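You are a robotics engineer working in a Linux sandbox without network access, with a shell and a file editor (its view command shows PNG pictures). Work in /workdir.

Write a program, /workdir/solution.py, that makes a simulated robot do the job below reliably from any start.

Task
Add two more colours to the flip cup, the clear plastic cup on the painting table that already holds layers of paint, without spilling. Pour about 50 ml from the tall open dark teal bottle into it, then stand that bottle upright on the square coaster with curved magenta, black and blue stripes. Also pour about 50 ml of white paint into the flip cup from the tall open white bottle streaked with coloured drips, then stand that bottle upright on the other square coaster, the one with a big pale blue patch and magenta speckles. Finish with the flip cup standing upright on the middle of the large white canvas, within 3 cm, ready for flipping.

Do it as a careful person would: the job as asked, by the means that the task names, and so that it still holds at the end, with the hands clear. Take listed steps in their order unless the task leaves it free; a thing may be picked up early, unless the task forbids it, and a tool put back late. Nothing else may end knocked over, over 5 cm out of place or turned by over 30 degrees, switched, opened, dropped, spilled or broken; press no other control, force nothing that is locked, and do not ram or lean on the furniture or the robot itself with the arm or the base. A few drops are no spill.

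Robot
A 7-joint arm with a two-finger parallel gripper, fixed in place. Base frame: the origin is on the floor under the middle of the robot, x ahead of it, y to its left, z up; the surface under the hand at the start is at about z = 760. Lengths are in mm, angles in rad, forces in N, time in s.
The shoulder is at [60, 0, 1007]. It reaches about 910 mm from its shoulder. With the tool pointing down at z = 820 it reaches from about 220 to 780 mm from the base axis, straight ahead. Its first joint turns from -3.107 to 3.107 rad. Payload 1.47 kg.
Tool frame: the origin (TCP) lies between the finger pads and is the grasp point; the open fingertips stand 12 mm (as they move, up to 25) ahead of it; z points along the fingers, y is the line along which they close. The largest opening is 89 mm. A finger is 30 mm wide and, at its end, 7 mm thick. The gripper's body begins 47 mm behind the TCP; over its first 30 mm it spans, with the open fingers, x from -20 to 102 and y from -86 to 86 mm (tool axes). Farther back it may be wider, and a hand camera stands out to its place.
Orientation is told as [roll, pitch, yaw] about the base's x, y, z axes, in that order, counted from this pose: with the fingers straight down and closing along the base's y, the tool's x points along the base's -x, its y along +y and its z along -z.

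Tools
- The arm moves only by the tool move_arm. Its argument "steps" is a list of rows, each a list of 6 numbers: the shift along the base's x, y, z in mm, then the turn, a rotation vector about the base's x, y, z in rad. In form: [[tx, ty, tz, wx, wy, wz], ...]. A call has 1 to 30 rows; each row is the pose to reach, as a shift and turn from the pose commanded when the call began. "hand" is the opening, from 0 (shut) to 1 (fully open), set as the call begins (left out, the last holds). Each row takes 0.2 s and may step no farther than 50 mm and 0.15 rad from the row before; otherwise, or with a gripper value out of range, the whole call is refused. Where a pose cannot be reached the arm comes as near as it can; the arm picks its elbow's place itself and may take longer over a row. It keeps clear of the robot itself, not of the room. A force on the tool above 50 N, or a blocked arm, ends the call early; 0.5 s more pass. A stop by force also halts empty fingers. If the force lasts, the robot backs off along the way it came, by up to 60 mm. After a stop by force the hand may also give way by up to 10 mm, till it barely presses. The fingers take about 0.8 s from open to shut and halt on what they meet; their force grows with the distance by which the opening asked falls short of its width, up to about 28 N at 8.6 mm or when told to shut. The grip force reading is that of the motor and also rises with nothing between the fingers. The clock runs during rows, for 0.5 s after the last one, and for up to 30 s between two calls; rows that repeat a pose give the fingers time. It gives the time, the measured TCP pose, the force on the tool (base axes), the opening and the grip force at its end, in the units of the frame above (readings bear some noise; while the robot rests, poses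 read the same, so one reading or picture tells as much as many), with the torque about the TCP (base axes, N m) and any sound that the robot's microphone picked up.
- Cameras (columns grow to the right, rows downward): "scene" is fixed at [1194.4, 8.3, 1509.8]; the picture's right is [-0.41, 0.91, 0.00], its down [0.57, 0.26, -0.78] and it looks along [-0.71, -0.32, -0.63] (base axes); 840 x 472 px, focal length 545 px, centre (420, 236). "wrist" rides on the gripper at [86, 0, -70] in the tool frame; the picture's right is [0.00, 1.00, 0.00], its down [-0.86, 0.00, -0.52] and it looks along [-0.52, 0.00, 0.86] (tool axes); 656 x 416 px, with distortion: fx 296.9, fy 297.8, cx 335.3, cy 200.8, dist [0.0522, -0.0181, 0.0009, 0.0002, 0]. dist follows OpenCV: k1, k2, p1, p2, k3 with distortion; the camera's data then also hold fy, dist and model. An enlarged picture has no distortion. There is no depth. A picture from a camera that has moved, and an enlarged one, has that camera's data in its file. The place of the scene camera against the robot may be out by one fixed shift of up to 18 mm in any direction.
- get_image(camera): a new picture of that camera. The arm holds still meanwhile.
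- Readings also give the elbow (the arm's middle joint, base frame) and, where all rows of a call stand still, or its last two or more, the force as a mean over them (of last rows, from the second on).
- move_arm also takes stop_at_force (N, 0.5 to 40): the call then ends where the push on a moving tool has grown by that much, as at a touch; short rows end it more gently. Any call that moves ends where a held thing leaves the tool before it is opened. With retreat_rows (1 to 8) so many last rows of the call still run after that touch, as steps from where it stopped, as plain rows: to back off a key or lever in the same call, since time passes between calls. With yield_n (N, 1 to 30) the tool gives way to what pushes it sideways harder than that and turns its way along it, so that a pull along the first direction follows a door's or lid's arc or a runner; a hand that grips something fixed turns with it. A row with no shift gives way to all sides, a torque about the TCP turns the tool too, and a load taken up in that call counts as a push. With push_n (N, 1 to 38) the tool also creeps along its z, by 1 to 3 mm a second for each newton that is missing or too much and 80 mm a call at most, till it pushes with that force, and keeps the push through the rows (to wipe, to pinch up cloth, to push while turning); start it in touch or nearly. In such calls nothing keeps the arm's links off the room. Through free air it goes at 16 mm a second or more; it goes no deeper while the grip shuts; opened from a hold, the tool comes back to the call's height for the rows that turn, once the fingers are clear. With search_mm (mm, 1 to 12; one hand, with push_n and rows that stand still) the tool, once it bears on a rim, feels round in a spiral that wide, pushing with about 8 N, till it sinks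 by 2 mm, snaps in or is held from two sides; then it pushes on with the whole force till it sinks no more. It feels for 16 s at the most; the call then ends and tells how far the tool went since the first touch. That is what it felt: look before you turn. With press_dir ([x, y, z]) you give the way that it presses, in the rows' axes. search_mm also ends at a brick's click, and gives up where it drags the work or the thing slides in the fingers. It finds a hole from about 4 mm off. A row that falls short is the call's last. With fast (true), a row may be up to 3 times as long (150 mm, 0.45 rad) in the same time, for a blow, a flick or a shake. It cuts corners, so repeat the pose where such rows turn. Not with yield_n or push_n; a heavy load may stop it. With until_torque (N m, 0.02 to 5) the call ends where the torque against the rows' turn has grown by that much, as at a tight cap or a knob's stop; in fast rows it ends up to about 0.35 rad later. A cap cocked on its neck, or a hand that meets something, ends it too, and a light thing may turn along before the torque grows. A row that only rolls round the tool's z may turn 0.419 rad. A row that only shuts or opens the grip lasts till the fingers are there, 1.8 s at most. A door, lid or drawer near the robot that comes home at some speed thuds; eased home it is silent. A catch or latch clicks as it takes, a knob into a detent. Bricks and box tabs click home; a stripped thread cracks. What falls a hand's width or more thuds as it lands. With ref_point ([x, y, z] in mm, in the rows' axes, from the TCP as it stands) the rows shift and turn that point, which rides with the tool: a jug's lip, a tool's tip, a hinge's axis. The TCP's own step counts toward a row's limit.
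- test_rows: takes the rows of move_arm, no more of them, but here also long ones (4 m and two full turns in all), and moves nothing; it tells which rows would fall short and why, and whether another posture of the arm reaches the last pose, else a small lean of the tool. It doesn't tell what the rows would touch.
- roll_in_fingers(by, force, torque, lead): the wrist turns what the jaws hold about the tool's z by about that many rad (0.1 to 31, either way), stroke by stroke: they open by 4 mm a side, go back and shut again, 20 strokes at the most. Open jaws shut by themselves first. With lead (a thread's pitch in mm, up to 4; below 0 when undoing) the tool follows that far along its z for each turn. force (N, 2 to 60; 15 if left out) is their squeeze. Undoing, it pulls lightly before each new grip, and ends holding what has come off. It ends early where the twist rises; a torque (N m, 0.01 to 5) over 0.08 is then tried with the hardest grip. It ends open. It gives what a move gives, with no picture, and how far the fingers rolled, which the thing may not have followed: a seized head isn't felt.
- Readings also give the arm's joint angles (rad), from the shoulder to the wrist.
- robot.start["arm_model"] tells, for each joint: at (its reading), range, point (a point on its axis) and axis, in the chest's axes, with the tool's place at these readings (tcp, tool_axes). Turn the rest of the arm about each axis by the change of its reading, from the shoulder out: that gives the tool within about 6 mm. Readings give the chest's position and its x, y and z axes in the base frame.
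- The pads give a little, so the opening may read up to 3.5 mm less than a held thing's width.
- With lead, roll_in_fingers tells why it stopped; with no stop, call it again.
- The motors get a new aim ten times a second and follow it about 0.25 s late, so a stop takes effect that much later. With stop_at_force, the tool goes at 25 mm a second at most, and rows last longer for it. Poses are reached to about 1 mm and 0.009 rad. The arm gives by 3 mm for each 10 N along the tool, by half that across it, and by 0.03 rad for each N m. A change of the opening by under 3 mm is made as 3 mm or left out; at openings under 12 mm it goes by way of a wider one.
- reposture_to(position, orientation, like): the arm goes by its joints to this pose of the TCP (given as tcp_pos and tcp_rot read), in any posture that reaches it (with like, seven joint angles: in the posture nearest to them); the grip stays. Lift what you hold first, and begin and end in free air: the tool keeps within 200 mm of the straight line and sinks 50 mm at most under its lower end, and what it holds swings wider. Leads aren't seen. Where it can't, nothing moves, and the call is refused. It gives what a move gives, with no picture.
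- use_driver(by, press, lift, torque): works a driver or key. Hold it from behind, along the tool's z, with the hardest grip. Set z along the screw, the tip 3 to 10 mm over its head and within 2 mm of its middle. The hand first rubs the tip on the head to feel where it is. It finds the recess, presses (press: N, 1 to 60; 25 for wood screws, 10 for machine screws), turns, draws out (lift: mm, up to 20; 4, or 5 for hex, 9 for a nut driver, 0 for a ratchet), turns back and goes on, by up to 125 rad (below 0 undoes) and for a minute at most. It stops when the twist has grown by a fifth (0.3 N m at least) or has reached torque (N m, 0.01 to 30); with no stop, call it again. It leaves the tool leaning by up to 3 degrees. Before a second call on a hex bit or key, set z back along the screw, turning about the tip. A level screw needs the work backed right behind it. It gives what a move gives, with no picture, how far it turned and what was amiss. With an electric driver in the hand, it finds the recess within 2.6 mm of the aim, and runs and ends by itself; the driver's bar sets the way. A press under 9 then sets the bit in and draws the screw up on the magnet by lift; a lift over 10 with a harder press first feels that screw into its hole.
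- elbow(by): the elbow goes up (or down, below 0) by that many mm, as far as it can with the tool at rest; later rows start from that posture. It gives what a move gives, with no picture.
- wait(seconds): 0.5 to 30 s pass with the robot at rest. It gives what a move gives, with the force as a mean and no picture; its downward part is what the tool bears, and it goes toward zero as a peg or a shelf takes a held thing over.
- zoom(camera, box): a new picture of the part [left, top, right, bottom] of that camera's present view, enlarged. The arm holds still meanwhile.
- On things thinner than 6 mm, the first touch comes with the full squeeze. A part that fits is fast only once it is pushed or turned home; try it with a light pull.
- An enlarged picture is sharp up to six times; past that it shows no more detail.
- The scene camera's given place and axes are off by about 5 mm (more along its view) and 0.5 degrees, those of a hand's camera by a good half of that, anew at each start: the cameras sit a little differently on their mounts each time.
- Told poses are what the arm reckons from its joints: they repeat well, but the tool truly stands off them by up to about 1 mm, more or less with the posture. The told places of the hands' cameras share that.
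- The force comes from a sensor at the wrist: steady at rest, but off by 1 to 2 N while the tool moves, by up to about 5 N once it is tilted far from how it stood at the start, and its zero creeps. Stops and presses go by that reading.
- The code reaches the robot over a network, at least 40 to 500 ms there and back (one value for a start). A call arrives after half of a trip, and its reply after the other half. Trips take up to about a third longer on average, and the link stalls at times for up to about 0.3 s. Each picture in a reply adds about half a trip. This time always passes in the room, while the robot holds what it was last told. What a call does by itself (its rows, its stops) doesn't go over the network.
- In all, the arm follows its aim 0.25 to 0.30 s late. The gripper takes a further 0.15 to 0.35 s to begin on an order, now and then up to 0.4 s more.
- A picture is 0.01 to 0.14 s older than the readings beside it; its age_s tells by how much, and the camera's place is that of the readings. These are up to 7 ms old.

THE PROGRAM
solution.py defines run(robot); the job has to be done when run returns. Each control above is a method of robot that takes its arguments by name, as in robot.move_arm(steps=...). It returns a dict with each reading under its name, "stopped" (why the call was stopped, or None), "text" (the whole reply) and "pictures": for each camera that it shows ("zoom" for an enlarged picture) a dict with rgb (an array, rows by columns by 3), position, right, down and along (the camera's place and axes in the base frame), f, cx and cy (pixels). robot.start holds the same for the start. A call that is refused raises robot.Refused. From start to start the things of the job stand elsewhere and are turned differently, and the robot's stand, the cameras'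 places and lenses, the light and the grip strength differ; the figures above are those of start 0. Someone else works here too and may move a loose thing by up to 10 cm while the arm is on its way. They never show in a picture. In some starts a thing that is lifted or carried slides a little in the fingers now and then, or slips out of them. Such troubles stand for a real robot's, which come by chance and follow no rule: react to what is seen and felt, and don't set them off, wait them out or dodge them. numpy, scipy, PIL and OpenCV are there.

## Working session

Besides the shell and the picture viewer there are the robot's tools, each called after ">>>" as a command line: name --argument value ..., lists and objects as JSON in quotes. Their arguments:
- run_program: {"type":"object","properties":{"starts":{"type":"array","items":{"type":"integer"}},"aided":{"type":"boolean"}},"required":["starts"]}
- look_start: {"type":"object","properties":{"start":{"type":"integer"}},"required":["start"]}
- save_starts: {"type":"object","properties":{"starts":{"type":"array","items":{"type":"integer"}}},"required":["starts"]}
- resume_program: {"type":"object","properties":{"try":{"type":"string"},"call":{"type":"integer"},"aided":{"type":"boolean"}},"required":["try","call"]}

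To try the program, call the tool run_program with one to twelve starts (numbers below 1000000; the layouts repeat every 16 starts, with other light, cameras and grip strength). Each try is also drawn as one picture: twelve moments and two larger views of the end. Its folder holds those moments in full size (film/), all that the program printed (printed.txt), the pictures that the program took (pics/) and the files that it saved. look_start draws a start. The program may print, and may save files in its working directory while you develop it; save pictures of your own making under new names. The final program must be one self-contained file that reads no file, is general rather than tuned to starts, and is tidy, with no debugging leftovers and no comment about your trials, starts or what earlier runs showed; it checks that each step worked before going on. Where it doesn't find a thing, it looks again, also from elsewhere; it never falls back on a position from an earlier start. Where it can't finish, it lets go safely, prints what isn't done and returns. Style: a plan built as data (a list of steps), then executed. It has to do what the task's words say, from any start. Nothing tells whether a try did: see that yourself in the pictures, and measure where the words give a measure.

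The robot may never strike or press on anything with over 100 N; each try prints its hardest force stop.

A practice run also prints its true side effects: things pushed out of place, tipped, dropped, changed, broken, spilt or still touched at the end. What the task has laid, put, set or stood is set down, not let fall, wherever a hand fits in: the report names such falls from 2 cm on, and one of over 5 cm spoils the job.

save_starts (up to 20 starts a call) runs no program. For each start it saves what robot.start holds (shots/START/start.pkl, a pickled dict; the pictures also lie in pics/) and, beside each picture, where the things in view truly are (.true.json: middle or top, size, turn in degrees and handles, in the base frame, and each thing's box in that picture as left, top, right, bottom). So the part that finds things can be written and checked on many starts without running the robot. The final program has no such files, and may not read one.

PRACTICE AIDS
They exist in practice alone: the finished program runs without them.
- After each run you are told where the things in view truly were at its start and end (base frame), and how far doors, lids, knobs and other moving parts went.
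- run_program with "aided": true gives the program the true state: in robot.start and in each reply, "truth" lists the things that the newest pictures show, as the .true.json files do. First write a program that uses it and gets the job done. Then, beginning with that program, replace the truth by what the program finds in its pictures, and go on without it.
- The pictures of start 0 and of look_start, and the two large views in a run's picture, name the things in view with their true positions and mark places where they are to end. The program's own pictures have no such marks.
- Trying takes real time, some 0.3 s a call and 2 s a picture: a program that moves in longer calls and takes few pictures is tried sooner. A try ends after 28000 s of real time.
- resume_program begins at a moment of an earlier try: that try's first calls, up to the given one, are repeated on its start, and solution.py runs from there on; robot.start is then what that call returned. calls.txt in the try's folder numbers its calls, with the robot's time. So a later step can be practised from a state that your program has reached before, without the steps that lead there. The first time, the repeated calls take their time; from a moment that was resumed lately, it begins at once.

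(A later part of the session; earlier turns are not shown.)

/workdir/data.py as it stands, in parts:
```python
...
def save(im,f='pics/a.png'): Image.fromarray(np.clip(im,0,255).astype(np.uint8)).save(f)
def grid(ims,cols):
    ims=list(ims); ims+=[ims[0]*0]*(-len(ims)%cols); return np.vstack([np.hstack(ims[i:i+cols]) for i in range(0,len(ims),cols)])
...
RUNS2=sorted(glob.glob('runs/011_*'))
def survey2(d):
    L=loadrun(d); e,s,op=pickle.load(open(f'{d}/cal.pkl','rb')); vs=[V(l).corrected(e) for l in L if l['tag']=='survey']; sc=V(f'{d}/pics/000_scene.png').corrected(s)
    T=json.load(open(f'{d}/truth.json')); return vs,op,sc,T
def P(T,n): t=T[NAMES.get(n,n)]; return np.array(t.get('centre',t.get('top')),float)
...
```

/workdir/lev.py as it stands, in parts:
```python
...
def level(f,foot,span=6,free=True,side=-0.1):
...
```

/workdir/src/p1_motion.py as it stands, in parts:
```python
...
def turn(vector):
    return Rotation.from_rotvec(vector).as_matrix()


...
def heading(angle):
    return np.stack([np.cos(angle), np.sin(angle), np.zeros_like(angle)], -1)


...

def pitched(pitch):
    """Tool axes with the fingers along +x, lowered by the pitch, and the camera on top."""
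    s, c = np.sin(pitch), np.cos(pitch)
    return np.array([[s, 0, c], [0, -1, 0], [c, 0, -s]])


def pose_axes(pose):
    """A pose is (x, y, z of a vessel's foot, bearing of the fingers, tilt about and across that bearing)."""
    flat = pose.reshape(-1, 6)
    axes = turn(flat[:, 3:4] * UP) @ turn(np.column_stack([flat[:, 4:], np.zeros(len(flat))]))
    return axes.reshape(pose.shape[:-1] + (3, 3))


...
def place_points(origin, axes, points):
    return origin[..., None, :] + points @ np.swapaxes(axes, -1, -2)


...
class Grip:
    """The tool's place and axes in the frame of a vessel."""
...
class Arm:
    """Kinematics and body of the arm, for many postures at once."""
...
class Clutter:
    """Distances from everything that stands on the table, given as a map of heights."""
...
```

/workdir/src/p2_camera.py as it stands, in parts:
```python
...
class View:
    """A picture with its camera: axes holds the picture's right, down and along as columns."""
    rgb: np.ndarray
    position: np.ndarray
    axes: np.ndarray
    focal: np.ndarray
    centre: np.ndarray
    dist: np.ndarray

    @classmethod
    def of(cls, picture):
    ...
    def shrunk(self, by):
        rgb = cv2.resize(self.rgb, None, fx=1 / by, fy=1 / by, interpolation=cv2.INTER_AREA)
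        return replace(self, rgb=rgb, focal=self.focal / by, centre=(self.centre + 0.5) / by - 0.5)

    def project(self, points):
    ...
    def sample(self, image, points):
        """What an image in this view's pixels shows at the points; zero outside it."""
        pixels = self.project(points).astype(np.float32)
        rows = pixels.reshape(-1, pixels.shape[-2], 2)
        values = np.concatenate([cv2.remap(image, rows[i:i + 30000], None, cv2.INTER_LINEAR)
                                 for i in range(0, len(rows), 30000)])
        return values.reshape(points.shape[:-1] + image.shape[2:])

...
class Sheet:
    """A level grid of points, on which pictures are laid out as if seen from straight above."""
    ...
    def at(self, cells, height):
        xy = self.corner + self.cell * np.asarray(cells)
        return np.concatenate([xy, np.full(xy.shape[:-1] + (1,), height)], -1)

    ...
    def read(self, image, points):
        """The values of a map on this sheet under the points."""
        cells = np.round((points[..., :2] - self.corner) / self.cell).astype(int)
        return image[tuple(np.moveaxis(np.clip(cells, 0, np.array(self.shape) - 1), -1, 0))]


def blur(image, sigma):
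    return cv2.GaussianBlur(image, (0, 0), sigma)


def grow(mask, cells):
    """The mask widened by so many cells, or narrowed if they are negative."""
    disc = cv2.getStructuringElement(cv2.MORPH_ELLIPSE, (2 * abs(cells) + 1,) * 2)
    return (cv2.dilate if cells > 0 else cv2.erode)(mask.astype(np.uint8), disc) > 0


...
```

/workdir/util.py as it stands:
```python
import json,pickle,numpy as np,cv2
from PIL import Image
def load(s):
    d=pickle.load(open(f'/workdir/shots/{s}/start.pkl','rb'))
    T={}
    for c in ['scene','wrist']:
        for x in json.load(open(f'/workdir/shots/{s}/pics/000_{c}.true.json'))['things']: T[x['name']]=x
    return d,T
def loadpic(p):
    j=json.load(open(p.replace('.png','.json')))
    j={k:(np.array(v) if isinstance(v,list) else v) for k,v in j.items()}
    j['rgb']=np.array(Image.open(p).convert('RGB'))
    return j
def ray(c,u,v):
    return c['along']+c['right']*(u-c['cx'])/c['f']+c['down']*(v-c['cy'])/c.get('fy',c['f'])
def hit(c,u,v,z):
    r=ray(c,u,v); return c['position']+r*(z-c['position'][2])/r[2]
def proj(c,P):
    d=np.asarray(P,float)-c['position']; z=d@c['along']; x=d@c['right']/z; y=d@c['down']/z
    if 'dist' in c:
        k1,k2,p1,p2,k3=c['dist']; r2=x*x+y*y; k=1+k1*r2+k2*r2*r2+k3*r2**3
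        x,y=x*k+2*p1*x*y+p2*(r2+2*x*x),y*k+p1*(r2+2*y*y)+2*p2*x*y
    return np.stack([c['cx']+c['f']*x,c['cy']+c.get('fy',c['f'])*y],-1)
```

View /workdir/pics/a.png

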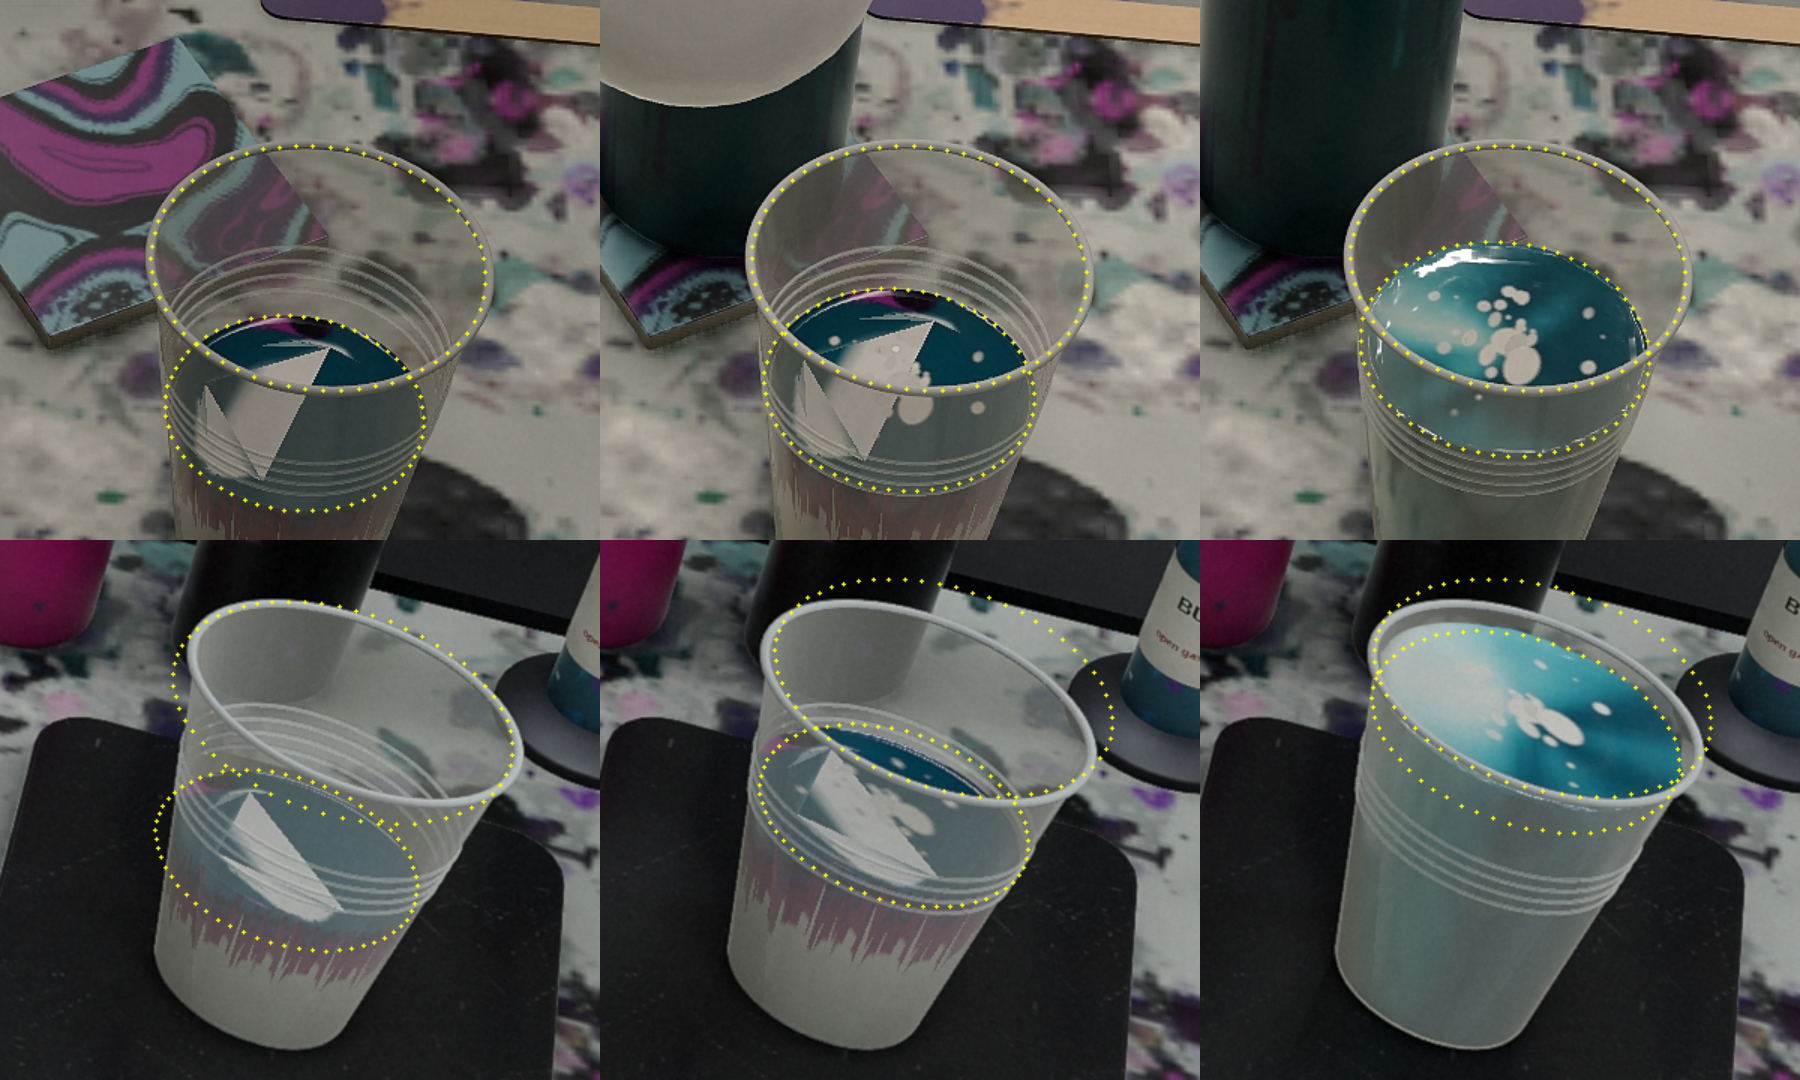

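```bash
cd /workdir; cat > src/p0_head.py <<'E'
"""Pour two paints into the flip cup, stand the bottles on their coasters, stand the cup on the canvas.

Lengths are in mm, angles in rad, forces in N, volumes in ml, all in the robot's base frame.
"""
import itertools
from dataclasses import dataclass, field, replace

import cv2
import numpy as np
from scipy import ndimage, optimize
from scipy.spatial.transform import Rotation, Slerp

TEAL, WHITE, CUP = "teal bottle", "white bottle", "flip cup"
STRIPED, SPECKLED, CANVAS = "striped coaster", "speckled coaster", "canvas"


@dataclass(frozen=True)
class Step:
    action: str
    thing: str = ""
    goal: str = ""
    amount: float = 0.0

    def __str__(self):
        words = (self.action, self.amount and f"{self.amount:.0f} ml from", self.thing, self.goal and f"-> {self.goal}")
        return " ".join(word for word in words if word)


PLAN = [
    Step("survey"),
    Step("pick", TEAL),
    Step("pour", TEAL, CUP, 50),
    Step("stand", TEAL, STRIPED),
    Step("pick", WHITE),
    Step("pour", WHITE, CUP, 50),
    Step("stand", WHITE, SPECKLED),
    Step("pick", CUP),
    Step("stand", CUP, CANVAS),
    Step("inspect"),
]

TABLE = 760.0
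SAFE_HEIGHT, HUB_HEIGHT = TABLE + 310, TABLE + 450
COASTER_SIDE, COASTER_TOP = 100.0, TABLE + 7
UP = np.array([0.0, 0.0, 1.0])
TOOL_DOWN = np.diag([-1.0, 1.0, -1.0])
CAMERA_ON_TOOL = np.array([86.0, 0.0, -70.0])


class Trouble(Exception):
    """A step did not work."""


@dataclass(frozen=True)
class Vessel:
    """A round thing: its outline and its rim as (height, radius), and where and how steeply it is gripped."""
    outline: tuple
    rim: tuple
    grip_height: float
    grip_short: float
    grip_pitch: float = 0.47

    @property
    def height(self):
        return self.outline[-1][0]

    @property
    def mouth(self):
        return self.outline[-1][1]

    def radius(self, height):
        return np.interp(height, *zip(*self.outline))


VESSELS = {
    TEAL: Vessel(((0, 40), (195, 40), (225, 22), (245, 22)), (244.5, 20.2), 160, 8),
    WHITE: Vessel(((0, 40), (195, 40), (228, 15), (245, 15)), (244.5, 13.5), 160, 8),
    CUP: Vessel(((0, 29), (120, 44), (124, 46.5)), (122.5, 45.5), 68, 14),
}


def cup_volume(level):
    """How much paint fills the cup to a level."""
    low, high = VESSELS[CUP].radius(0), VESSELS[CUP].radius(level)
    return np.pi / 3000 * level * (low ** 2 + low * high + high ** 2)
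E
cat > src/p2_relief.py <<'E'

# ---------------------------------------------------------------- heights from pairs of pictures

def stereo(a, b, open_to):
    """The points that two views side by side both show, as the pixels of a view straight down; NaN where unsure."""
    focal, shape = 280.0, (470, 740)
    base = np.linalg.norm(b.position - a.position)
    across = (b.position - a.position) / base
    down = np.cross(across, UP) / np.linalg.norm(across[:2])
    axes = np.column_stack([across, down, np.cross(across, down)])
    along = a.axes[:, 2] @ axes
    centre = np.array(shape[::-1]) / 2 - 1.3 * focal * along[:2] / along[2]
    rows, columns = np.indices(shape)
    rays = np.dstack([(columns - centre[0]) / focal, (rows - centre[1]) / focal, np.ones(shape)]) @ axes.T
    images = [np.clip(70 * np.log(view.sample(view.image, view.position + rays) + 10) - 160, 0, 255).astype(np.uint8)
              for view in (a, b)]
    seen = [view.sample(open_to, view.position + rays) > 0.99 for view in (a, b)]
    matcher = cv2.StereoSGBM_create(4, 64, 5, P1=600, P2=3000, disp12MaxDiff=1, uniquenessRatio=10,
                                    speckleWindowSize=60, speckleRange=1, mode=cv2.STEREO_SGBM_MODE_HH4)
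    shift = matcher.compute(*images) / 16
    sound = (shift >= 4) & seen[0] & seen[1][rows, np.maximum(columns - shift.round().astype(int), 0)]
    points = a.position + rays * np.where(sound, focal * base / np.maximum(shift, 1), np.nan)[..., None]
    return View(points.astype(np.float32), a.position, axes, np.full(2, focal), centre, np.zeros(5))


def relief(clouds, sheet):
    """Two maps of heights: of the surfaces that the views agree on (below zero where there is none),
    and of the space that none of them shows to be free."""
    levels = np.arange(0, SAFE_HEIGHT - TABLE, sheet.cell)
    voxels = (sheet.points(TABLE)[:, :, None] + levels[:, None] * UP).astype(np.float32)
    free, taken = np.zeros((2,) + voxels.shape[:3], np.int16)
    for cloud in clouds:
        heights = cloud.image[..., 2] - TABLE
        room = 1000 - ndimage.maximum_filter(np.nan_to_num(heights, nan=1000), 3)
        free += 1000 - cloud.sample(room, voxels.reshape(len(voxels), -1, 3)).reshape(free.shape) < levels - 8
        cells = np.round((cloud.image[heights > -15] - np.append(sheet.corner, TABLE)) / sheet.cell).astype(int)
        cells[:, 2] = np.maximum(cells[:, 2], 0)
        cells = cells[((cells >= 0) & (cells < free.shape)).all(1)]
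        taken += np.bincount(np.ravel_multi_index(cells.T, free.shape), minlength=free.size).reshape(free.shape) >= 5
    solid = (taken >= np.where(levels > sheet.cell, 2, 1)) & (taken > free)
    clear = (free > 0) & (free >= taken)
    return np.where(solid, levels, -1).max(2), np.where(clear.any(2), levels[clear.argmax(2)] - 15, levels[-1])


def mosaic(sights, clouds, sheet, height):
    """A plane seen from above, put together from the views that show it unhidden, with little of their glare."""
    points = sheet.points(height)
    layers = []
    for sight, cloud in zip(sights, clouds):
        hiding = grow(cloud.image[..., 2] > height + 30, 3).astype(np.float32)
        shown = sight.shows(points) & (cloud.sample(hiding, points) == 0)
        layers.append(np.where(shown[..., None], sight.view.sample(sight.view.image, points), 999).astype(np.int16))
    layers = np.sort(layers, 0)
    rank = np.maximum(0, ((layers < 999).sum(0) - 1) // 3)
    return (np.take_along_axis(layers, rank[None], 0)[0] % 999).astype(np.float32)
E
sed -i 's/\.rgb\b/.image/g; s/    rgb: np.ndarray/    image: np.ndarray/; s/        rgb = cv2.resize/        image = cv2.resize/; s/replace(self, rgb=rgb/replace(self, image=image/' src/p2_camera.py
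cat > src/p2_vision.py <<'E'

# ---------------------------------------------------------------- outlines in pictures

CIRCLE = heading(np.linspace(0, 2 * np.pi, 60, endpoint=False))
SQUARE = np.concatenate([np.array([(0.5, t, 0) for t in np.linspace(-0.47, 0.47, 15)]) @ turn(k * np.pi / 2 * UP).T
                         for k in range(4)])


class Sight:
    """A view, the part of it that nothing known hides, and its edges, blurred and sharp."""

    def __init__(self, view, open_to=None):
        self.view = view
        self.open_to = np.ones(view.image.shape[:2], np.float32) if open_to is None else open_to
        self.edges = [self.edge_field(sigma) for sigma in (2.0, 1.0)]

    def edge_field(self, sigma):
        """For each pixel the direction of the edge through it as a doubled angle, long where the edge is clear."""
        image = blur(np.log(self.view.image + 20), sigma)
        gx, gy = (cv2.Sobel(image, cv2.CV_32F, *order, scale=sigma / 8) for order in ((1, 0), (0, 1)))
        xx, yy, xy = ((a * b).mean(2) for a, b in ((gx, gx), (gy, gy), (gx, gy)))
        strength = np.sqrt(xx + yy) + 1e-6
        scale = self.open_to / (strength * (strength + 0.02))
        return np.dstack([(yy - xx) * scale, -2 * xy * scale])

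    def shows(self, points):
        return self.view.sample(self.open_to, points) > 0.99

    def along_edges(self, outlines, sharp):
        """For each point of closed lines, how well the line runs along an edge there."""
        pixels = self.view.project(outlines)
        tangent = (np.roll(pixels, -1, -2) - np.roll(pixels, 1, -2)) @ (1, 1j)
        doubled = (tangent / (np.abs(tangent) + 1e-9)) ** 2
        found = self.view.sample(self.edges[sharp], outlines)
        return found[..., 0] * doubled.real + found[..., 1] * doubled.imag

    def paint_edge(self, centres, radii):
        """For each point of level circles, how much darker it is just inside than anywhere just outside."""
        pixel = max(0.5, np.linalg.norm(centres[0] - self.view.position) / self.view.focal[0])
        red = np.log(self.view.image[..., 0] + 15)
        inside, *outside = (self.view.sample(red, centres[:, None] + (radii + k * pixel)[:, None, None] * CIRCLE)
                            for k in (-1, 1, 2.4, 3.8))
        return np.clip(np.min(outside, 0) - inside, 0, 0.8)


def pooled(sights, outlines, measure):
    """The mean of a measure over those points of each outline that are in view; lower where few are."""
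    total, seen = np.zeros((2, len(outlines)))
    for sight in sights:
        near = sight.shows(outlines[:, ::10]).any(1)
        if near.any():
            shown = sight.shows(outlines[near])
            total[near] += (measure(sight, near) * shown).mean(1)
            seen[near] += shown.mean(1)
    return total / np.maximum(seen, 0.35 + 0.1 * len(sights))


def outline_score(sights, outlines, sharp):
    return pooled(sights, outlines, lambda sight, near: sight.along_edges(outlines[near], sharp))


def lattice(*axes):
    """All combinations of steps, each axis given as (reach, step)."""
    steps = [np.arange(-reach, reach + step / 2, step) for reach, step in axes]
    return np.stack(np.meshgrid(*steps, indexing="ij"), -1).reshape(-1, len(axes))


def around(point, reach, step):
    return point + lattice((reach, step), (reach, step), (0, 1))


def peaks(places, scores, apart, count):
    """The best places that lie apart from each other."""
    scores, found = scores.copy(), []
    while len(found) < count and np.isfinite(scores).any():
        found.append(places[scores.argmax()])
        scores[apart_by(places, found[-1]) < apart] = -np.inf
    return found


# ---------------------------------------------------------------- the vessels

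def rim_of(name):
    height, radius = VESSELS[name].rim
    return radius * CIRCLE + height * UP


def paint_level(sights, foot):
    """How clearly the edge of the paint shows in a cup that stands about there, and how high it is."""
    centre = foot + 75 * UP
    for reach, step, span, rung in ((3, 1, 32, 1.6), (1, 0.25, 2.4, 0.4), (0.2, 0.1, 0.6, 0.1)):
        centres = centre + lattice((reach, step), (reach, step), (span, rung))
        radii = VESSELS[CUP].radius(centres[:, 2] - foot[2])
        scores = pooled(sights, centres[:, None] + radii[:, None, None] * CIRCLE,
                        lambda sight, near: sight.paint_edge(centres[near], radii[near]))
        centre = centres[scores.argmax()]
    return scores.max(), centre[2] - foot[2]


def find_vessel(name, sights, feet):
    """Where among the given places a vessel stands, by its rim and, for the cup, its paint; with a score."""
    found = [(0.0, None)]
    for foot in peaks(feet, outline_score(sights, feet[:, None] + rim_of(name), False), 12, 6):
        for reach, step in ((4, 1), (0.75, 0.25)):
            near = around(foot, reach, step)
            scores = outline_score(sights, near[:, None] + rim_of(name), True)
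            foot = near[scores.argmax()]
        filled = min(1.0, 0.3 + 3 * paint_level(sights, foot)[0]) if name == CUP else 1.0
        found.append((scores.max() * filled, foot))
    return max(found, key=lambda pair: pair[0])


def without_vessel(open_to, view, name, pose):
    """The open part of a view less what a vessel at a pose hides."""
    vessel, hidden = VESSELS[name], np.zeros(open_to.shape, np.uint8)
    rings = np.array([(radius + 3) * CIRCLE + height * UP for height, radius in vessel.outline])
    pixels = view.project(place_points(pose[:3], pose_axes(pose), rings)).astype(np.int32)
    for pair in zip(pixels, pixels[1:]):
        cv2.fillConvexPoly(hidden, cv2.convexHull(np.concatenate(pair)), 1)
    return open_to * (hidden == 0)


class Hold:
    """How the top of a vessel looks as it is gripped, for telling later how it has slid and swung in the fingers.

    Its views are told in the tool's frame.
    """

    def __init__(self, grip, view):
        vessel = VESSELS[grip.name]
        height, radius = vessel.rim
        bands = [(radius + out) * CIRCLE + height * UP for out in np.arange(-2, 1.6, 0.7)]
        if grip.name != CUP:
            near_side = heading(np.pi + np.linspace(-1.2, 1.2, 24))
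            bands += [vessel.radius(h) * near_side + h * UP for h in np.arange(height - 45, height, 2.5)]
        points = (np.concatenate(bands) - grip.offset) @ grip.axes
        pattern = self.edges_at(view, points[None])[0]
        clearest = np.argsort(-np.linalg.norm(pattern, axis=1))[:360:2]
        self.grip, self.points, self.pattern, self.shift = grip, points[clearest], pattern[clearest], np.zeros(2)

    @staticmethod
    def edges_at(view, points):
        sight = Sight(view.shrunk(4))
        return sight.view.sample(sight.edges[True], points)

    def measure(self, view):
        """The grip as it now is; a change counts only if it fits clearly better than none."""
        changes = lattice((15, 0.6), (0.32, 0.008)) - (12, 0)
        tries = self.shift + changes
        swings, slides = turn(tries[:, 1:] * (0, 1, 0)), tries[:, :1] * self.grip.axes[2]
        found = self.edges_at(view, place_points(slides, swings, self.points))
        scores = (found * self.pattern).sum((1, 2)) / (self.pattern ** 2).sum()
        best = (scores - np.abs(changes) @ (0.008, 0.4)).argmax()
        self.shift, axes = tries[best], self.grip.axes @ swings[best].T
        return Grip(self.grip.name, self.grip.offset - axes @ slides[best], axes)


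# ---------------------------------------------------------------- the coasters and the canvas

def on_squares(poses, points):
    """Points of a level thing at each of its poses, given as (x, y, z, turn)."""
    return place_points(poses[:, :3], turn(poses[:, 3:] * UP), points)


def shades(image):
    """Brightness and two colour differences, on a scale that the strength of the light only shifts."""
    red, green, blue = np.moveaxis(np.log(image + 15), -1, 0)
    return np.stack([0.3 * green, red - green, blue - green], -1)


class Coaster:
    """A coaster's pose and its painted pattern, by which it is known again."""

    SPOTS = lattice((45, 7.5), (45, 7.5), (0, 1))

    def __init__(self, pose, image, sheet):
        self.pose = pose
        self.pattern = sheet.read(shades(blur(image, 2.5 / sheet.cell)), on_squares(pose[None], self.SPOTS))[0]

    def likeness(self, layers, sheet, poses):
        """How well the pattern fits at each pose in the best of the layers, less where little of it shows."""
        points, scores = on_squares(poses, self.SPOTS), []
        for image, shown in layers:
            weights = sheet.read(shown, points)[..., None]
            count = weights.sum(1, keepdims=True) + 1e-3
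            x, y = ((v - (v * weights).sum(1, keepdims=True) / count) * weights
                    for v in (sheet.read(image, points), self.pattern))
            alike = (x * y).sum((1, 2)) / np.sqrt((x * x).sum((1, 2)) * (y * y).sum((1, 2)) + 1e-3)
            scores.append(alike * np.minimum(1, 2 * count.ravel() / len(self.SPOTS)) ** 0.5)
        return np.max(scores, 0)

    def follow(self, sights):
        """Takes a new pose if the sights show the coaster clearly somewhere else."""
        sheet = Sheet.around(self.pose, 220, 2.0)
        points = sheet.points(COASTER_TOP)
        layers = [(shades(blur(sight.view.sample(sight.view.image, points), 1.2)), grow(sight.shows(points), -2))
                  for sight in sights]

        def best(pose, shift, spin):
            for shift, spin in ((shift, spin), ((4, 1), (0.12, 0.03))):
                poses = pose + lattice(shift, shift, (0, 1), spin)
                scores = np.concatenate([self.likeness(layers, sheet, part) for part in np.array_split(poses, 20)])
                pose = poses[scores.argmax()]
            return scores.max(), pose

        here, _ = best(self.pose, (2, 2), (0, 1))
        there, pose = best(self.pose, (120, 5), (0.6, 0.15))
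        if there > max(0.6, here + 0.12):
            self.pose = pose
        return here, there, pose


def find_coasters(sights, image, sheet, bare):
    """The flat squares painted in magenta and pale blue; the speckled one is blue in the middle, the other not."""
    _, red, blue = np.moveaxis(shades(blur(image * (image[bare].mean() / np.median(image[bare], 0)), 0.8)), -1, 0)
    magenta = np.clip(np.minimum(red, blue) / 0.12, 0, 1) * bare
    pale_blue = np.clip((np.minimum(0, blue) - red) / 0.10, 0, 1) * bare
    both = np.sqrt(blur(magenta, 25 / sheet.cell) * blur(pale_blue, 25 / sheet.cell))
    painted, bluer = blur(np.maximum(magenta, pale_blue), 6 / sheet.cell), blur(pale_blue - magenta, 14 / sheet.cell)
    found = []
    for place in peaks(sheet.points(COASTER_TOP)[::3, ::3].reshape(-1, 3), both[::3, ::3].ravel(), 80, 6):
        pose = np.append(place, 0)
        for sharp, shift, spin in ((False, (28, 4), (0.8, 0.1)), (True, (3, 0.75), (0.075, 0.025))):
            near = pose + lattice(shift, shift, (0, 1), spin)
            inside = sheet.read(painted, on_squares(near, 0.8 * COASTER_SIDE * SQUARE)).mean(-1)
            scores = outline_score(sights, on_squares(near, COASTER_SIDE * SQUARE), sharp) * inside
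            pose = near[scores.argmax()]
        found.append((scores.max() * np.sqrt(sheet.read(both, pose)), pose))
    coasters = {}
    for score, pose in sorted(found, key=lambda pair: -pair[0]):
        name = SPECKLED if sheet.read(bluer, pose) > 0 else STRIPED
        if score > 0.06 and name not in coasters and all(apart_by(pose, c.pose) > 90 for c in coasters.values()):
            coasters[name] = Coaster(pose, image, sheet)
    return coasters


def largest_patch(mask):
    labels, count = ndimage.label(mask)
    return labels == 1 + np.argmax(np.bincount(labels.ravel(), minlength=2)[1:])


def find_canvas(sights, clouds, surfaces, sheet):
    """The middle of the top of the large, raised, plain white rectangle, or None."""
    plateau = largest_patch(grow(grow(grow((surfaces > 15) & (surfaces < 150), 2), -8), 5))
    if plateau.sum() * sheet.cell ** 2 < 250 ** 2:
        return None
    points = np.concatenate([cloud.image[::4, ::4].reshape(-1, 3) for cloud in clouds])
    points = points[points[:, 2] > TABLE + 10]
    top = np.median(points[sheet.read(plateau, points), 2])
    fine = Sheet.around(sheet.points(top)[plateau].mean(0), 400, 2.5)
    whiteness = mosaic(sights, clouds, fine, top).min(2)
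    white = whiteness > 0.8 * np.median(whiteness[sheet.read(plateau, fine.points(top))])
    face = ndimage.binary_fill_holes(white & sheet.read(grow(plateau, 3), fine.points(top)))
    face = largest_patch(grow(grow(face, -12), 12))
    middle, size, _ = cv2.minAreaRect(np.argwhere(face).astype(np.float32))
    return fine.at(middle, top) if face.sum() > 0.9 * np.prod(size) > 200 ** 2 / fine.cell ** 2 else None


class Survey:
    """What pairs of views from above show of the table."""

    def __init__(self, views, open_to):
        self.sights = [Sight(view, open_to) for view in views[::2]]
        self.clouds = [stereo(a, b, open_to) for a, b in zip(views[::2], views[1::2])]
        self.middle = np.mean([view.position for view in views], 0)
        self.sheet = Sheet.around(self.middle, 850, Clutter.CELL)
        self.surfaces, self.unseen = relief(self.clouds, self.sheet)

    def vessel(self, name, others):
        """Where a vessel stands on the table, away from the other ones, or None."""
        if name == CUP:
            likely = (self.surfaces >= 40) & (self.surfaces <= 130)
            likely = grow(likely & ~grow(grow(likely, -6), 7), 1)
        else:
            likely = grow((self.surfaces >= 170) & (self.surfaces <= 260), 1)
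            likely = grow(grow(likely, -3), 1)
        for place in others:
            likely &= apart_by(self.sheet.points(TABLE), place) > 60
        feet = around(self.sheet.points(TABLE)[likely][:, None], 3.3, 3.3).reshape(-1, 3)
        score, foot = find_vessel(name, self.sights, feet)
        return foot if score > 0.36 else None

    def coasters(self):
        fine = Sheet.around(self.middle, 700, 2.0)
        image = mosaic(self.sights, self.clouds, fine, COASTER_TOP)
        flat = grow(grow(self.surfaces >= 0, 5), -5) & (np.maximum(self.surfaces, self.unseen) < 30)
        bare = self.sheet.read(flat, fine.points(TABLE)) & (image.min(2) > 0)
        return find_coasters(self.sights, image, fine, bare) if bare.any() else {}

    def canvas(self):
        return find_canvas(self.sights, self.clouds, self.surfaces, self.sheet)

    def clutter(self, places, arm):
        """All that stands or may stand on the table, but for the job's vessels and the robot."""
        heights, points = np.maximum(self.surfaces, self.unseen), self.sheet.points(TABLE)
        for name, place in places.items():
            distance, floor = apart_by(points, place), max(0, place[2] - COASTER_TOP)
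            reach = {TEAL: 54, WHITE: 54, CUP: 62}.get(name, 50)
            tall = (distance < 68) & (heights > 180) & (name in (TEAL, WHITE))
            heights = np.where((distance < reach) | tall, floor, heights)
        heights[apart_by(points, arm.shoulder) < 165] = 0
        return Clutter(self.sheet.corner, heights)
E
python3 - <<'E'
s=open('/workdir/src/p1_motion.py').read()
s=s.replace('''def pitched(pitch):''','''def apart_by(a, b):
    """The level distance between points."""
    return np.hypot(a[..., 0] - b[..., 0], a[..., 1] - b[..., 1])


def pitched(pitch):''',1)
open('/workdir/src/p1_motion.py','w').write(s)
E
cat > t8.py <<'E'
exec(open('data.py').read())
from util import load
import sys
ims=[]
def col(h): return cv2.resize(cv2.applyColorMap(np.clip((h+20)*255/330,0,255).astype(np.uint8),cv2.COLORMAP_TURBO)[30:-20,30:-20,::-1],None,fx=4,fy=4,interpolation=cv2.INTER_NEAREST)
_fv=find_vessel
def find_vessel(n,s,f):
    r=_fv(n,s,f); print('   ',n,len(f),'%.2f'%r[0],end=' '); return r
arm=Arm(load(0)[0])
for d in RUNS2:
    vs,op,sc,T=survey2(d); t0=time.time(); S=Survey(vs,op); print(d,'%.0fs'%(time.time()-t0)); pl={}
    for n in VESSELS:
        f=S.vessel(n,pl.values()); print(None if f is None else (f-P(T,n))[:2],end='')
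        if f is not None: pl[n]=f
    print(' %.0fs'%(time.time()-t0)); cs=S.coasters()
    for n,c in cs.items(): pl[n]=c.pose[:3]; print('   ',n,(c.pose[:3]-P(T,n))[:2],end='')
    c=S.canvas(); print('  canvas',None if c is None else c-P(T,CANVAS),'%.0fs'%(time.time()-t0)); cl=S.clutter(pl,arm); ims.append(col(cl.heights))
    pickle.dump((cl.corner[:2],cl.heights,{**pl,CANVAS:c},{n:(c.pose,c.pattern) for n,c in cs.items()}),open(f'{d}/lay.pkl','wb'))
save(grid(ims,4))
E
python3 t8.py
```

```text
runs/011_start16 7s
    teal bottle 252 0.78 [-0.07  0.4 ]Traceback (most recent call last):
  File "/workdir/t8.py", line 13, in <module>
    f=S.vessel(n,pl.values()); print(None if f is None else (f-P(T,n))[:2],end='')
  File "p2_vision", line 280, in vessel
  File "/workdir/t8.py", line 8, in find_vessel
    r=_fv(n,s,f); print('   ',n,len(f),'%.2f'%r[0],end=' '); return r
  File "p2_vision", line 103, in find_vessel
  File "p2_vision", line 59, in outline_score
  File "p2_vision", line 50, in pooled
  File "p2_vision", line 27, in shows
  File "p2_camera", line 47, in sample
ValueError: need at least one array to concatenate
```

View /workdir/pics/a.png

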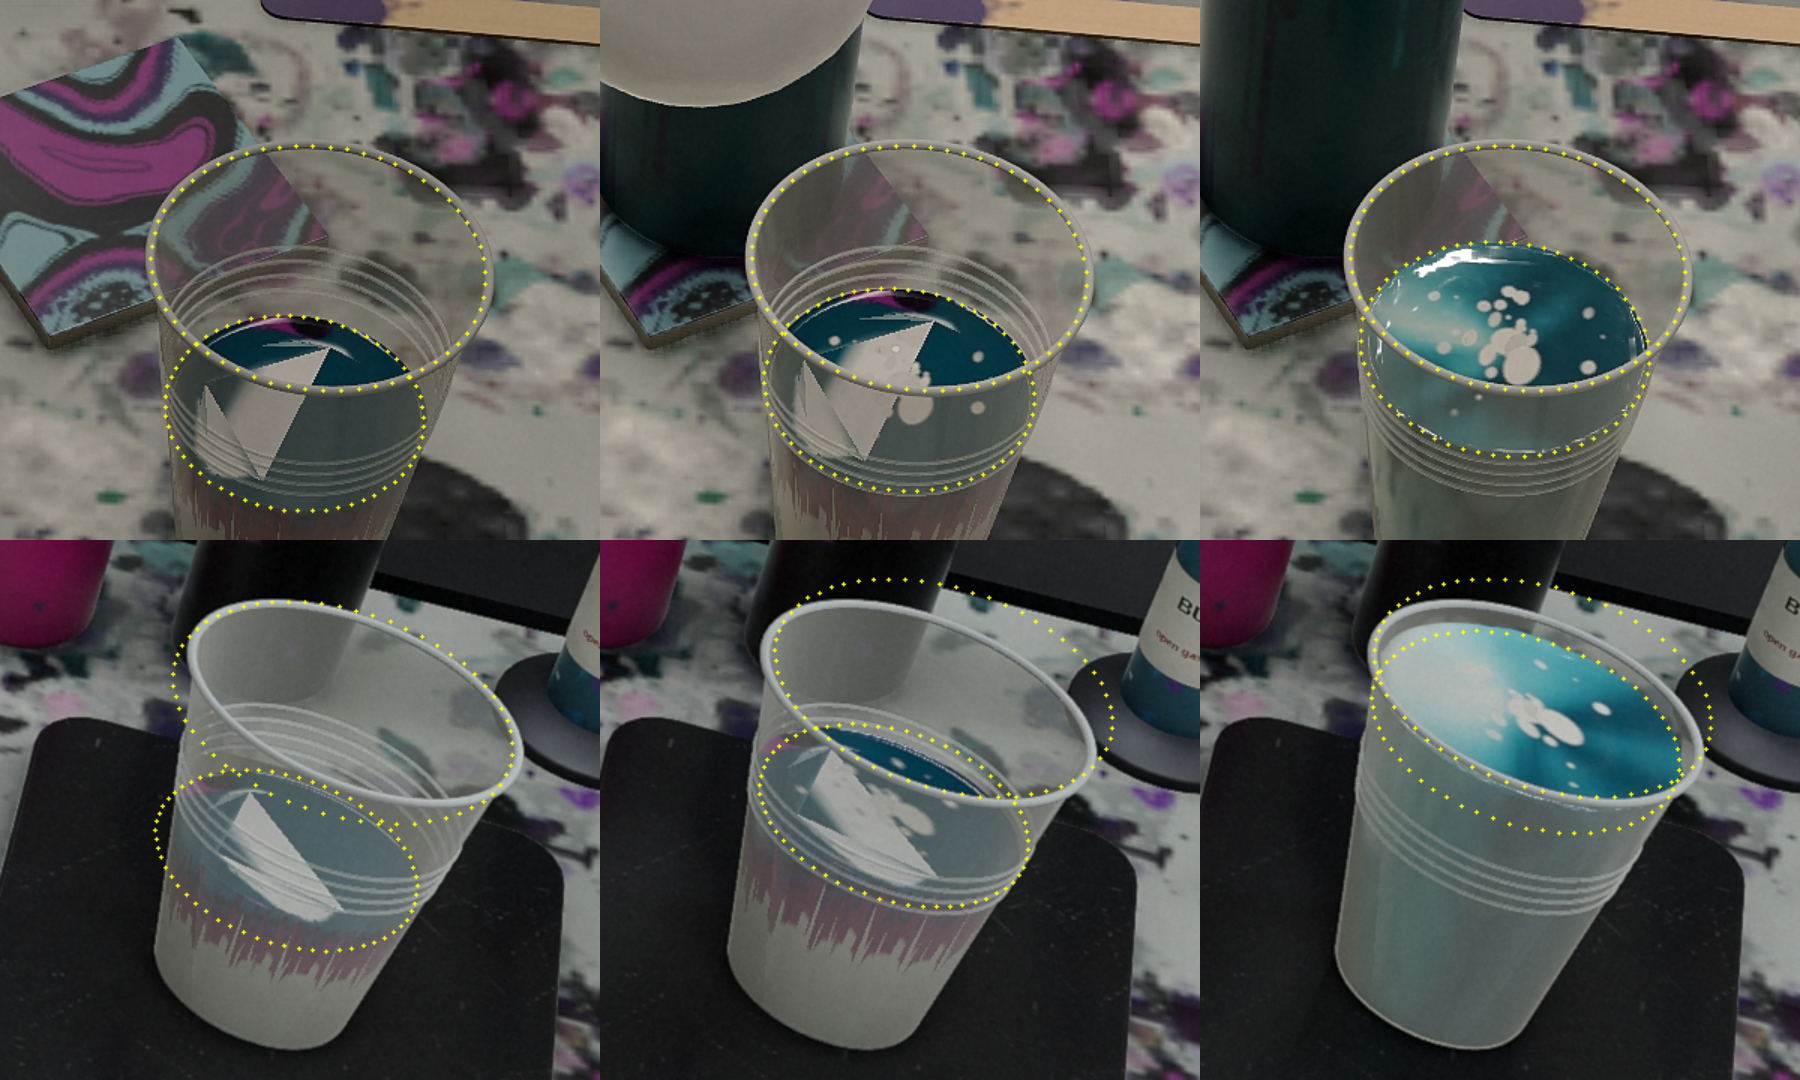

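```bash
cd /workdir; python3 - <<'E'
s=open('/workdir/src/p2_vision.py').read()
s=s.replace('''        feet = around(self.sheet.points(TABLE)[likely][:, None], 3.3, 3.3).reshape(-1, 3)
''','''        if not likely.any():
            return None
        feet = around(self.sheet.points(TABLE)[likely][:, None], 3.3, 3.3).reshape(-1, 3)
''')
open('/workdir/src/p2_vision.py','w').write(s)
E
rm pics/a.png; python3 t8.py
```

```text
runs/011_start16 6s
    teal bottle 252 0.78 [-0.07  0.4 ]None    flip cup 15255 0.86 [390.58 378.7 ] 10s
    speckled coaster [-1.87  0.4 ]    striped coaster [-2.87 -0.85]  canvas None 16s
runs/011_start17 9s
    teal bottle 531 0.85 [-0.09  0.54]    white bottle 243 0.51 [0.46 0.29]    flip cup 12681 0.91 [-329.54  325.44] 14s
    speckled coaster [ 0.66 -0.01]    striped coaster [0.16 0.24]  canvas [-2.88  0.31 -4.15] 22s
runs/011_start18 8s
    teal bottle 495 0.82 [-0.44  1.78]    white bottle 270 0.63 [-0.24  1.28]    flip cup 11187 0.63 [-361.49  395.08] 13s
    speckled coaster [ 2.51 -1.97]    striped coaster [-1.49  2.03]  canvas [-3.11  3.01 -3.87] 19s
runs/011_start19 7s
    teal bottle 558 0.85 [1.05 0.33]    white bottle 351 0.60 [-0.5  -0.62]    flip cup 11466 0.92 [-384.3   411.58] 11s
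    speckled coaster [1.25 0.58]    striped coaster [1.25 1.08]  canvas [-0.7   0.15 -3.  ] 18s
runs/011_start20 8s
    teal bottle 594 0.88 [-0.84  0.54]    white bottle 252 0.62 [-0.34  0.89]    flip cup 20025 0.72 [-190.14  330.54] 13s
    speckled coaster [-0.09 -0.16]    striped coaster [-0.84  0.34]  canvas None 21s
runs/011_start23 6s
    teal bottle 468 0.82 [-1.21  1.42]    white bottle 252 0.60 [-1.46  0.72]    flip cup 8586 0.91 [-390.96  420.92] 10s
    speckled coaster [ 0.84 -1.03]    striped coaster [-0.91  1.97]  canvas [-3.43  0.45 -2.33] 16s
runs/011_start24 5s
NoneNone    flip cup 10782 0.88 [291.15 205.97] 9s
    speckled coaster [-0.05  0.92]    striped coaster [-0.55  1.67]  canvas None 15s
runs/011_start27 10s
    teal bottle 585 0.83 [0.57 1.34]    white bottle 288 0.64 [0.62 1.04]    flip cup 7065 0.91 [-287.43  277.74] 16s
    speckled coaster [ 0.62 -0.46]    striped coaster [0.62 0.54]  canvas [-1.35  0.54 -1.01] 25s
```

```bash
cd /workdir; python3 - <<'E'
s=open('/workdir/src/p2_vision.py').read()
s=s.replace('''        filled = min(1.0, 0.3 + 3 * paint_level(sights, foot)[0]) if name == CUP else 1.0
        found.append((scores.max() * filled, foot))
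''','''        found.append((scores.max() * (like_flip_cup(sights, foot) if name == CUP else 1), foot))
''')
s=s.replace('''def find_vessel(name, sights, feet):''','''def like_flip_cup(sights, foot):
    """From 0 to 1, how far a cup there is of colourless plastic and holds paint."""
    rim = foot + rim_of(CUP)[None]
    colours = [sight.view.sample(sight.view.image, rim)[sight.shows(rim)] + 5 for sight in sights]
    colours = np.concatenate(colours + [np.ones((1, 3))])
    colourless = np.clip((np.median(colours.min(1) / colours.max(1)) - 0.55) / 0.2, 0, 1)
    return colourless * min(1, 0.3 + 3 * paint_level(sights, foot)[0])


def find_vessel(name, sights, feet):''')
open('/workdir/src/p2_vision.py','w').write(s)
E
sed -i 's/^arm=Arm/_l=like_flip_cup\ndef like_flip_cup(s,f):\n    r=_l(s,f); print("%.2f"%r,end=","); return r\narm=Arm/' t8.py; python3 t8.py | cut -c1-220
```

```text
runs/011_start16 10s
    teal bottle 252 0.78 [-0.07  0.4 ]None0.83,1.00,0.56,0.61,0.49,0.55,    flip cup 15255 0.71 [390.58 378.7 ] 18s
    speckled coaster [-1.87  0.4 ]    striped coaster [-2.87 -0.85]  canvas None 26s
runs/011_start17 12s
    teal bottle 531 0.85 [-0.09  0.54]    white bottle 243 0.51 [0.46 0.29]0.77,0.89,0.47,1.00,1.00,0.66,    flip cup 12681 0.70 [-329.54  325.44] 19s
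    speckled coaster [ 0.66 -0.01]    striped coaster [0.16 0.24]  canvas [-2.88  0.31 -4.15] 30s
runs/011_start18 9s
    teal bottle 495 0.82 [-0.44  1.78]    white bottle 270 0.63 [-0.24  1.28]0.84,1.00,0.79,0.67,0.49,0.60,    flip cup 11187 0.52 [-361.49  395.08] 15s
    speckled coaster [ 2.51 -1.97]    striped coaster [-1.49  2.03]  canvas [-3.11  3.01 -3.87] 23s
runs/011_start19 8s
    teal bottle 558 0.85 [1.05 0.33]    white bottle 351 0.60 [-0.5  -0.62]0.92,0.85,0.37,1.00,0.25,0.52,    flip cup 11466 0.84 [-384.3   411.58] 15s
    speckled coaster [1.25 0.58]    striped coaster [1.25 1.08]  canvas [-0.7   0.15 -3.  ] 24s
runs/011_start20 11s
    teal bottle 594 0.88 [-0.84  0.54]    white bottle 252 0.62 [-0.34  0.89]1.00,0.27,0.76,0.25,0.57,0.32,    flip cup 20025 0.61 [-0.59  0.29] 19s
    speckled coaster [-0.09 -0.16]    striped coaster [-0.84  0.34]  canvas None 31s
runs/011_start23 8s
    teal bottle 468 0.82 [-1.21  1.42]    white bottle 252 0.60 [-1.46  0.72]0.79,0.60,1.00,0.56,0.48,0.66,    flip cup 8586 0.72 [-390.96  420.92] 13s
    speckled coaster [ 0.84 -1.03]    striped coaster [-0.91  1.97]  canvas [-3.43  0.45 -2.33] 22s
runs/011_start24 7s
NoneNone0.78,1.00,1.00,0.99,0.56,0.71,    flip cup 10782 0.69 [291.15 205.97] 12s
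    speckled coaster [-0.05  0.92]    striped coaster [-0.55  1.67]  canvas None 19s
runs/011_start27 9s
    teal bottle 585 0.83 [0.57 1.34]    white bottle 288 0.64 [0.62 1.04]0.88,1.00,0.66,0.38,0.91,0.56,    flip cup 7065 0.80 [-287.43  277.74] 14s
    speckled coaster [ 0.62 -0.46]    striped coaster [0.62 0.54]  canvas [-1.35  0.54 -1.01] 21s
```

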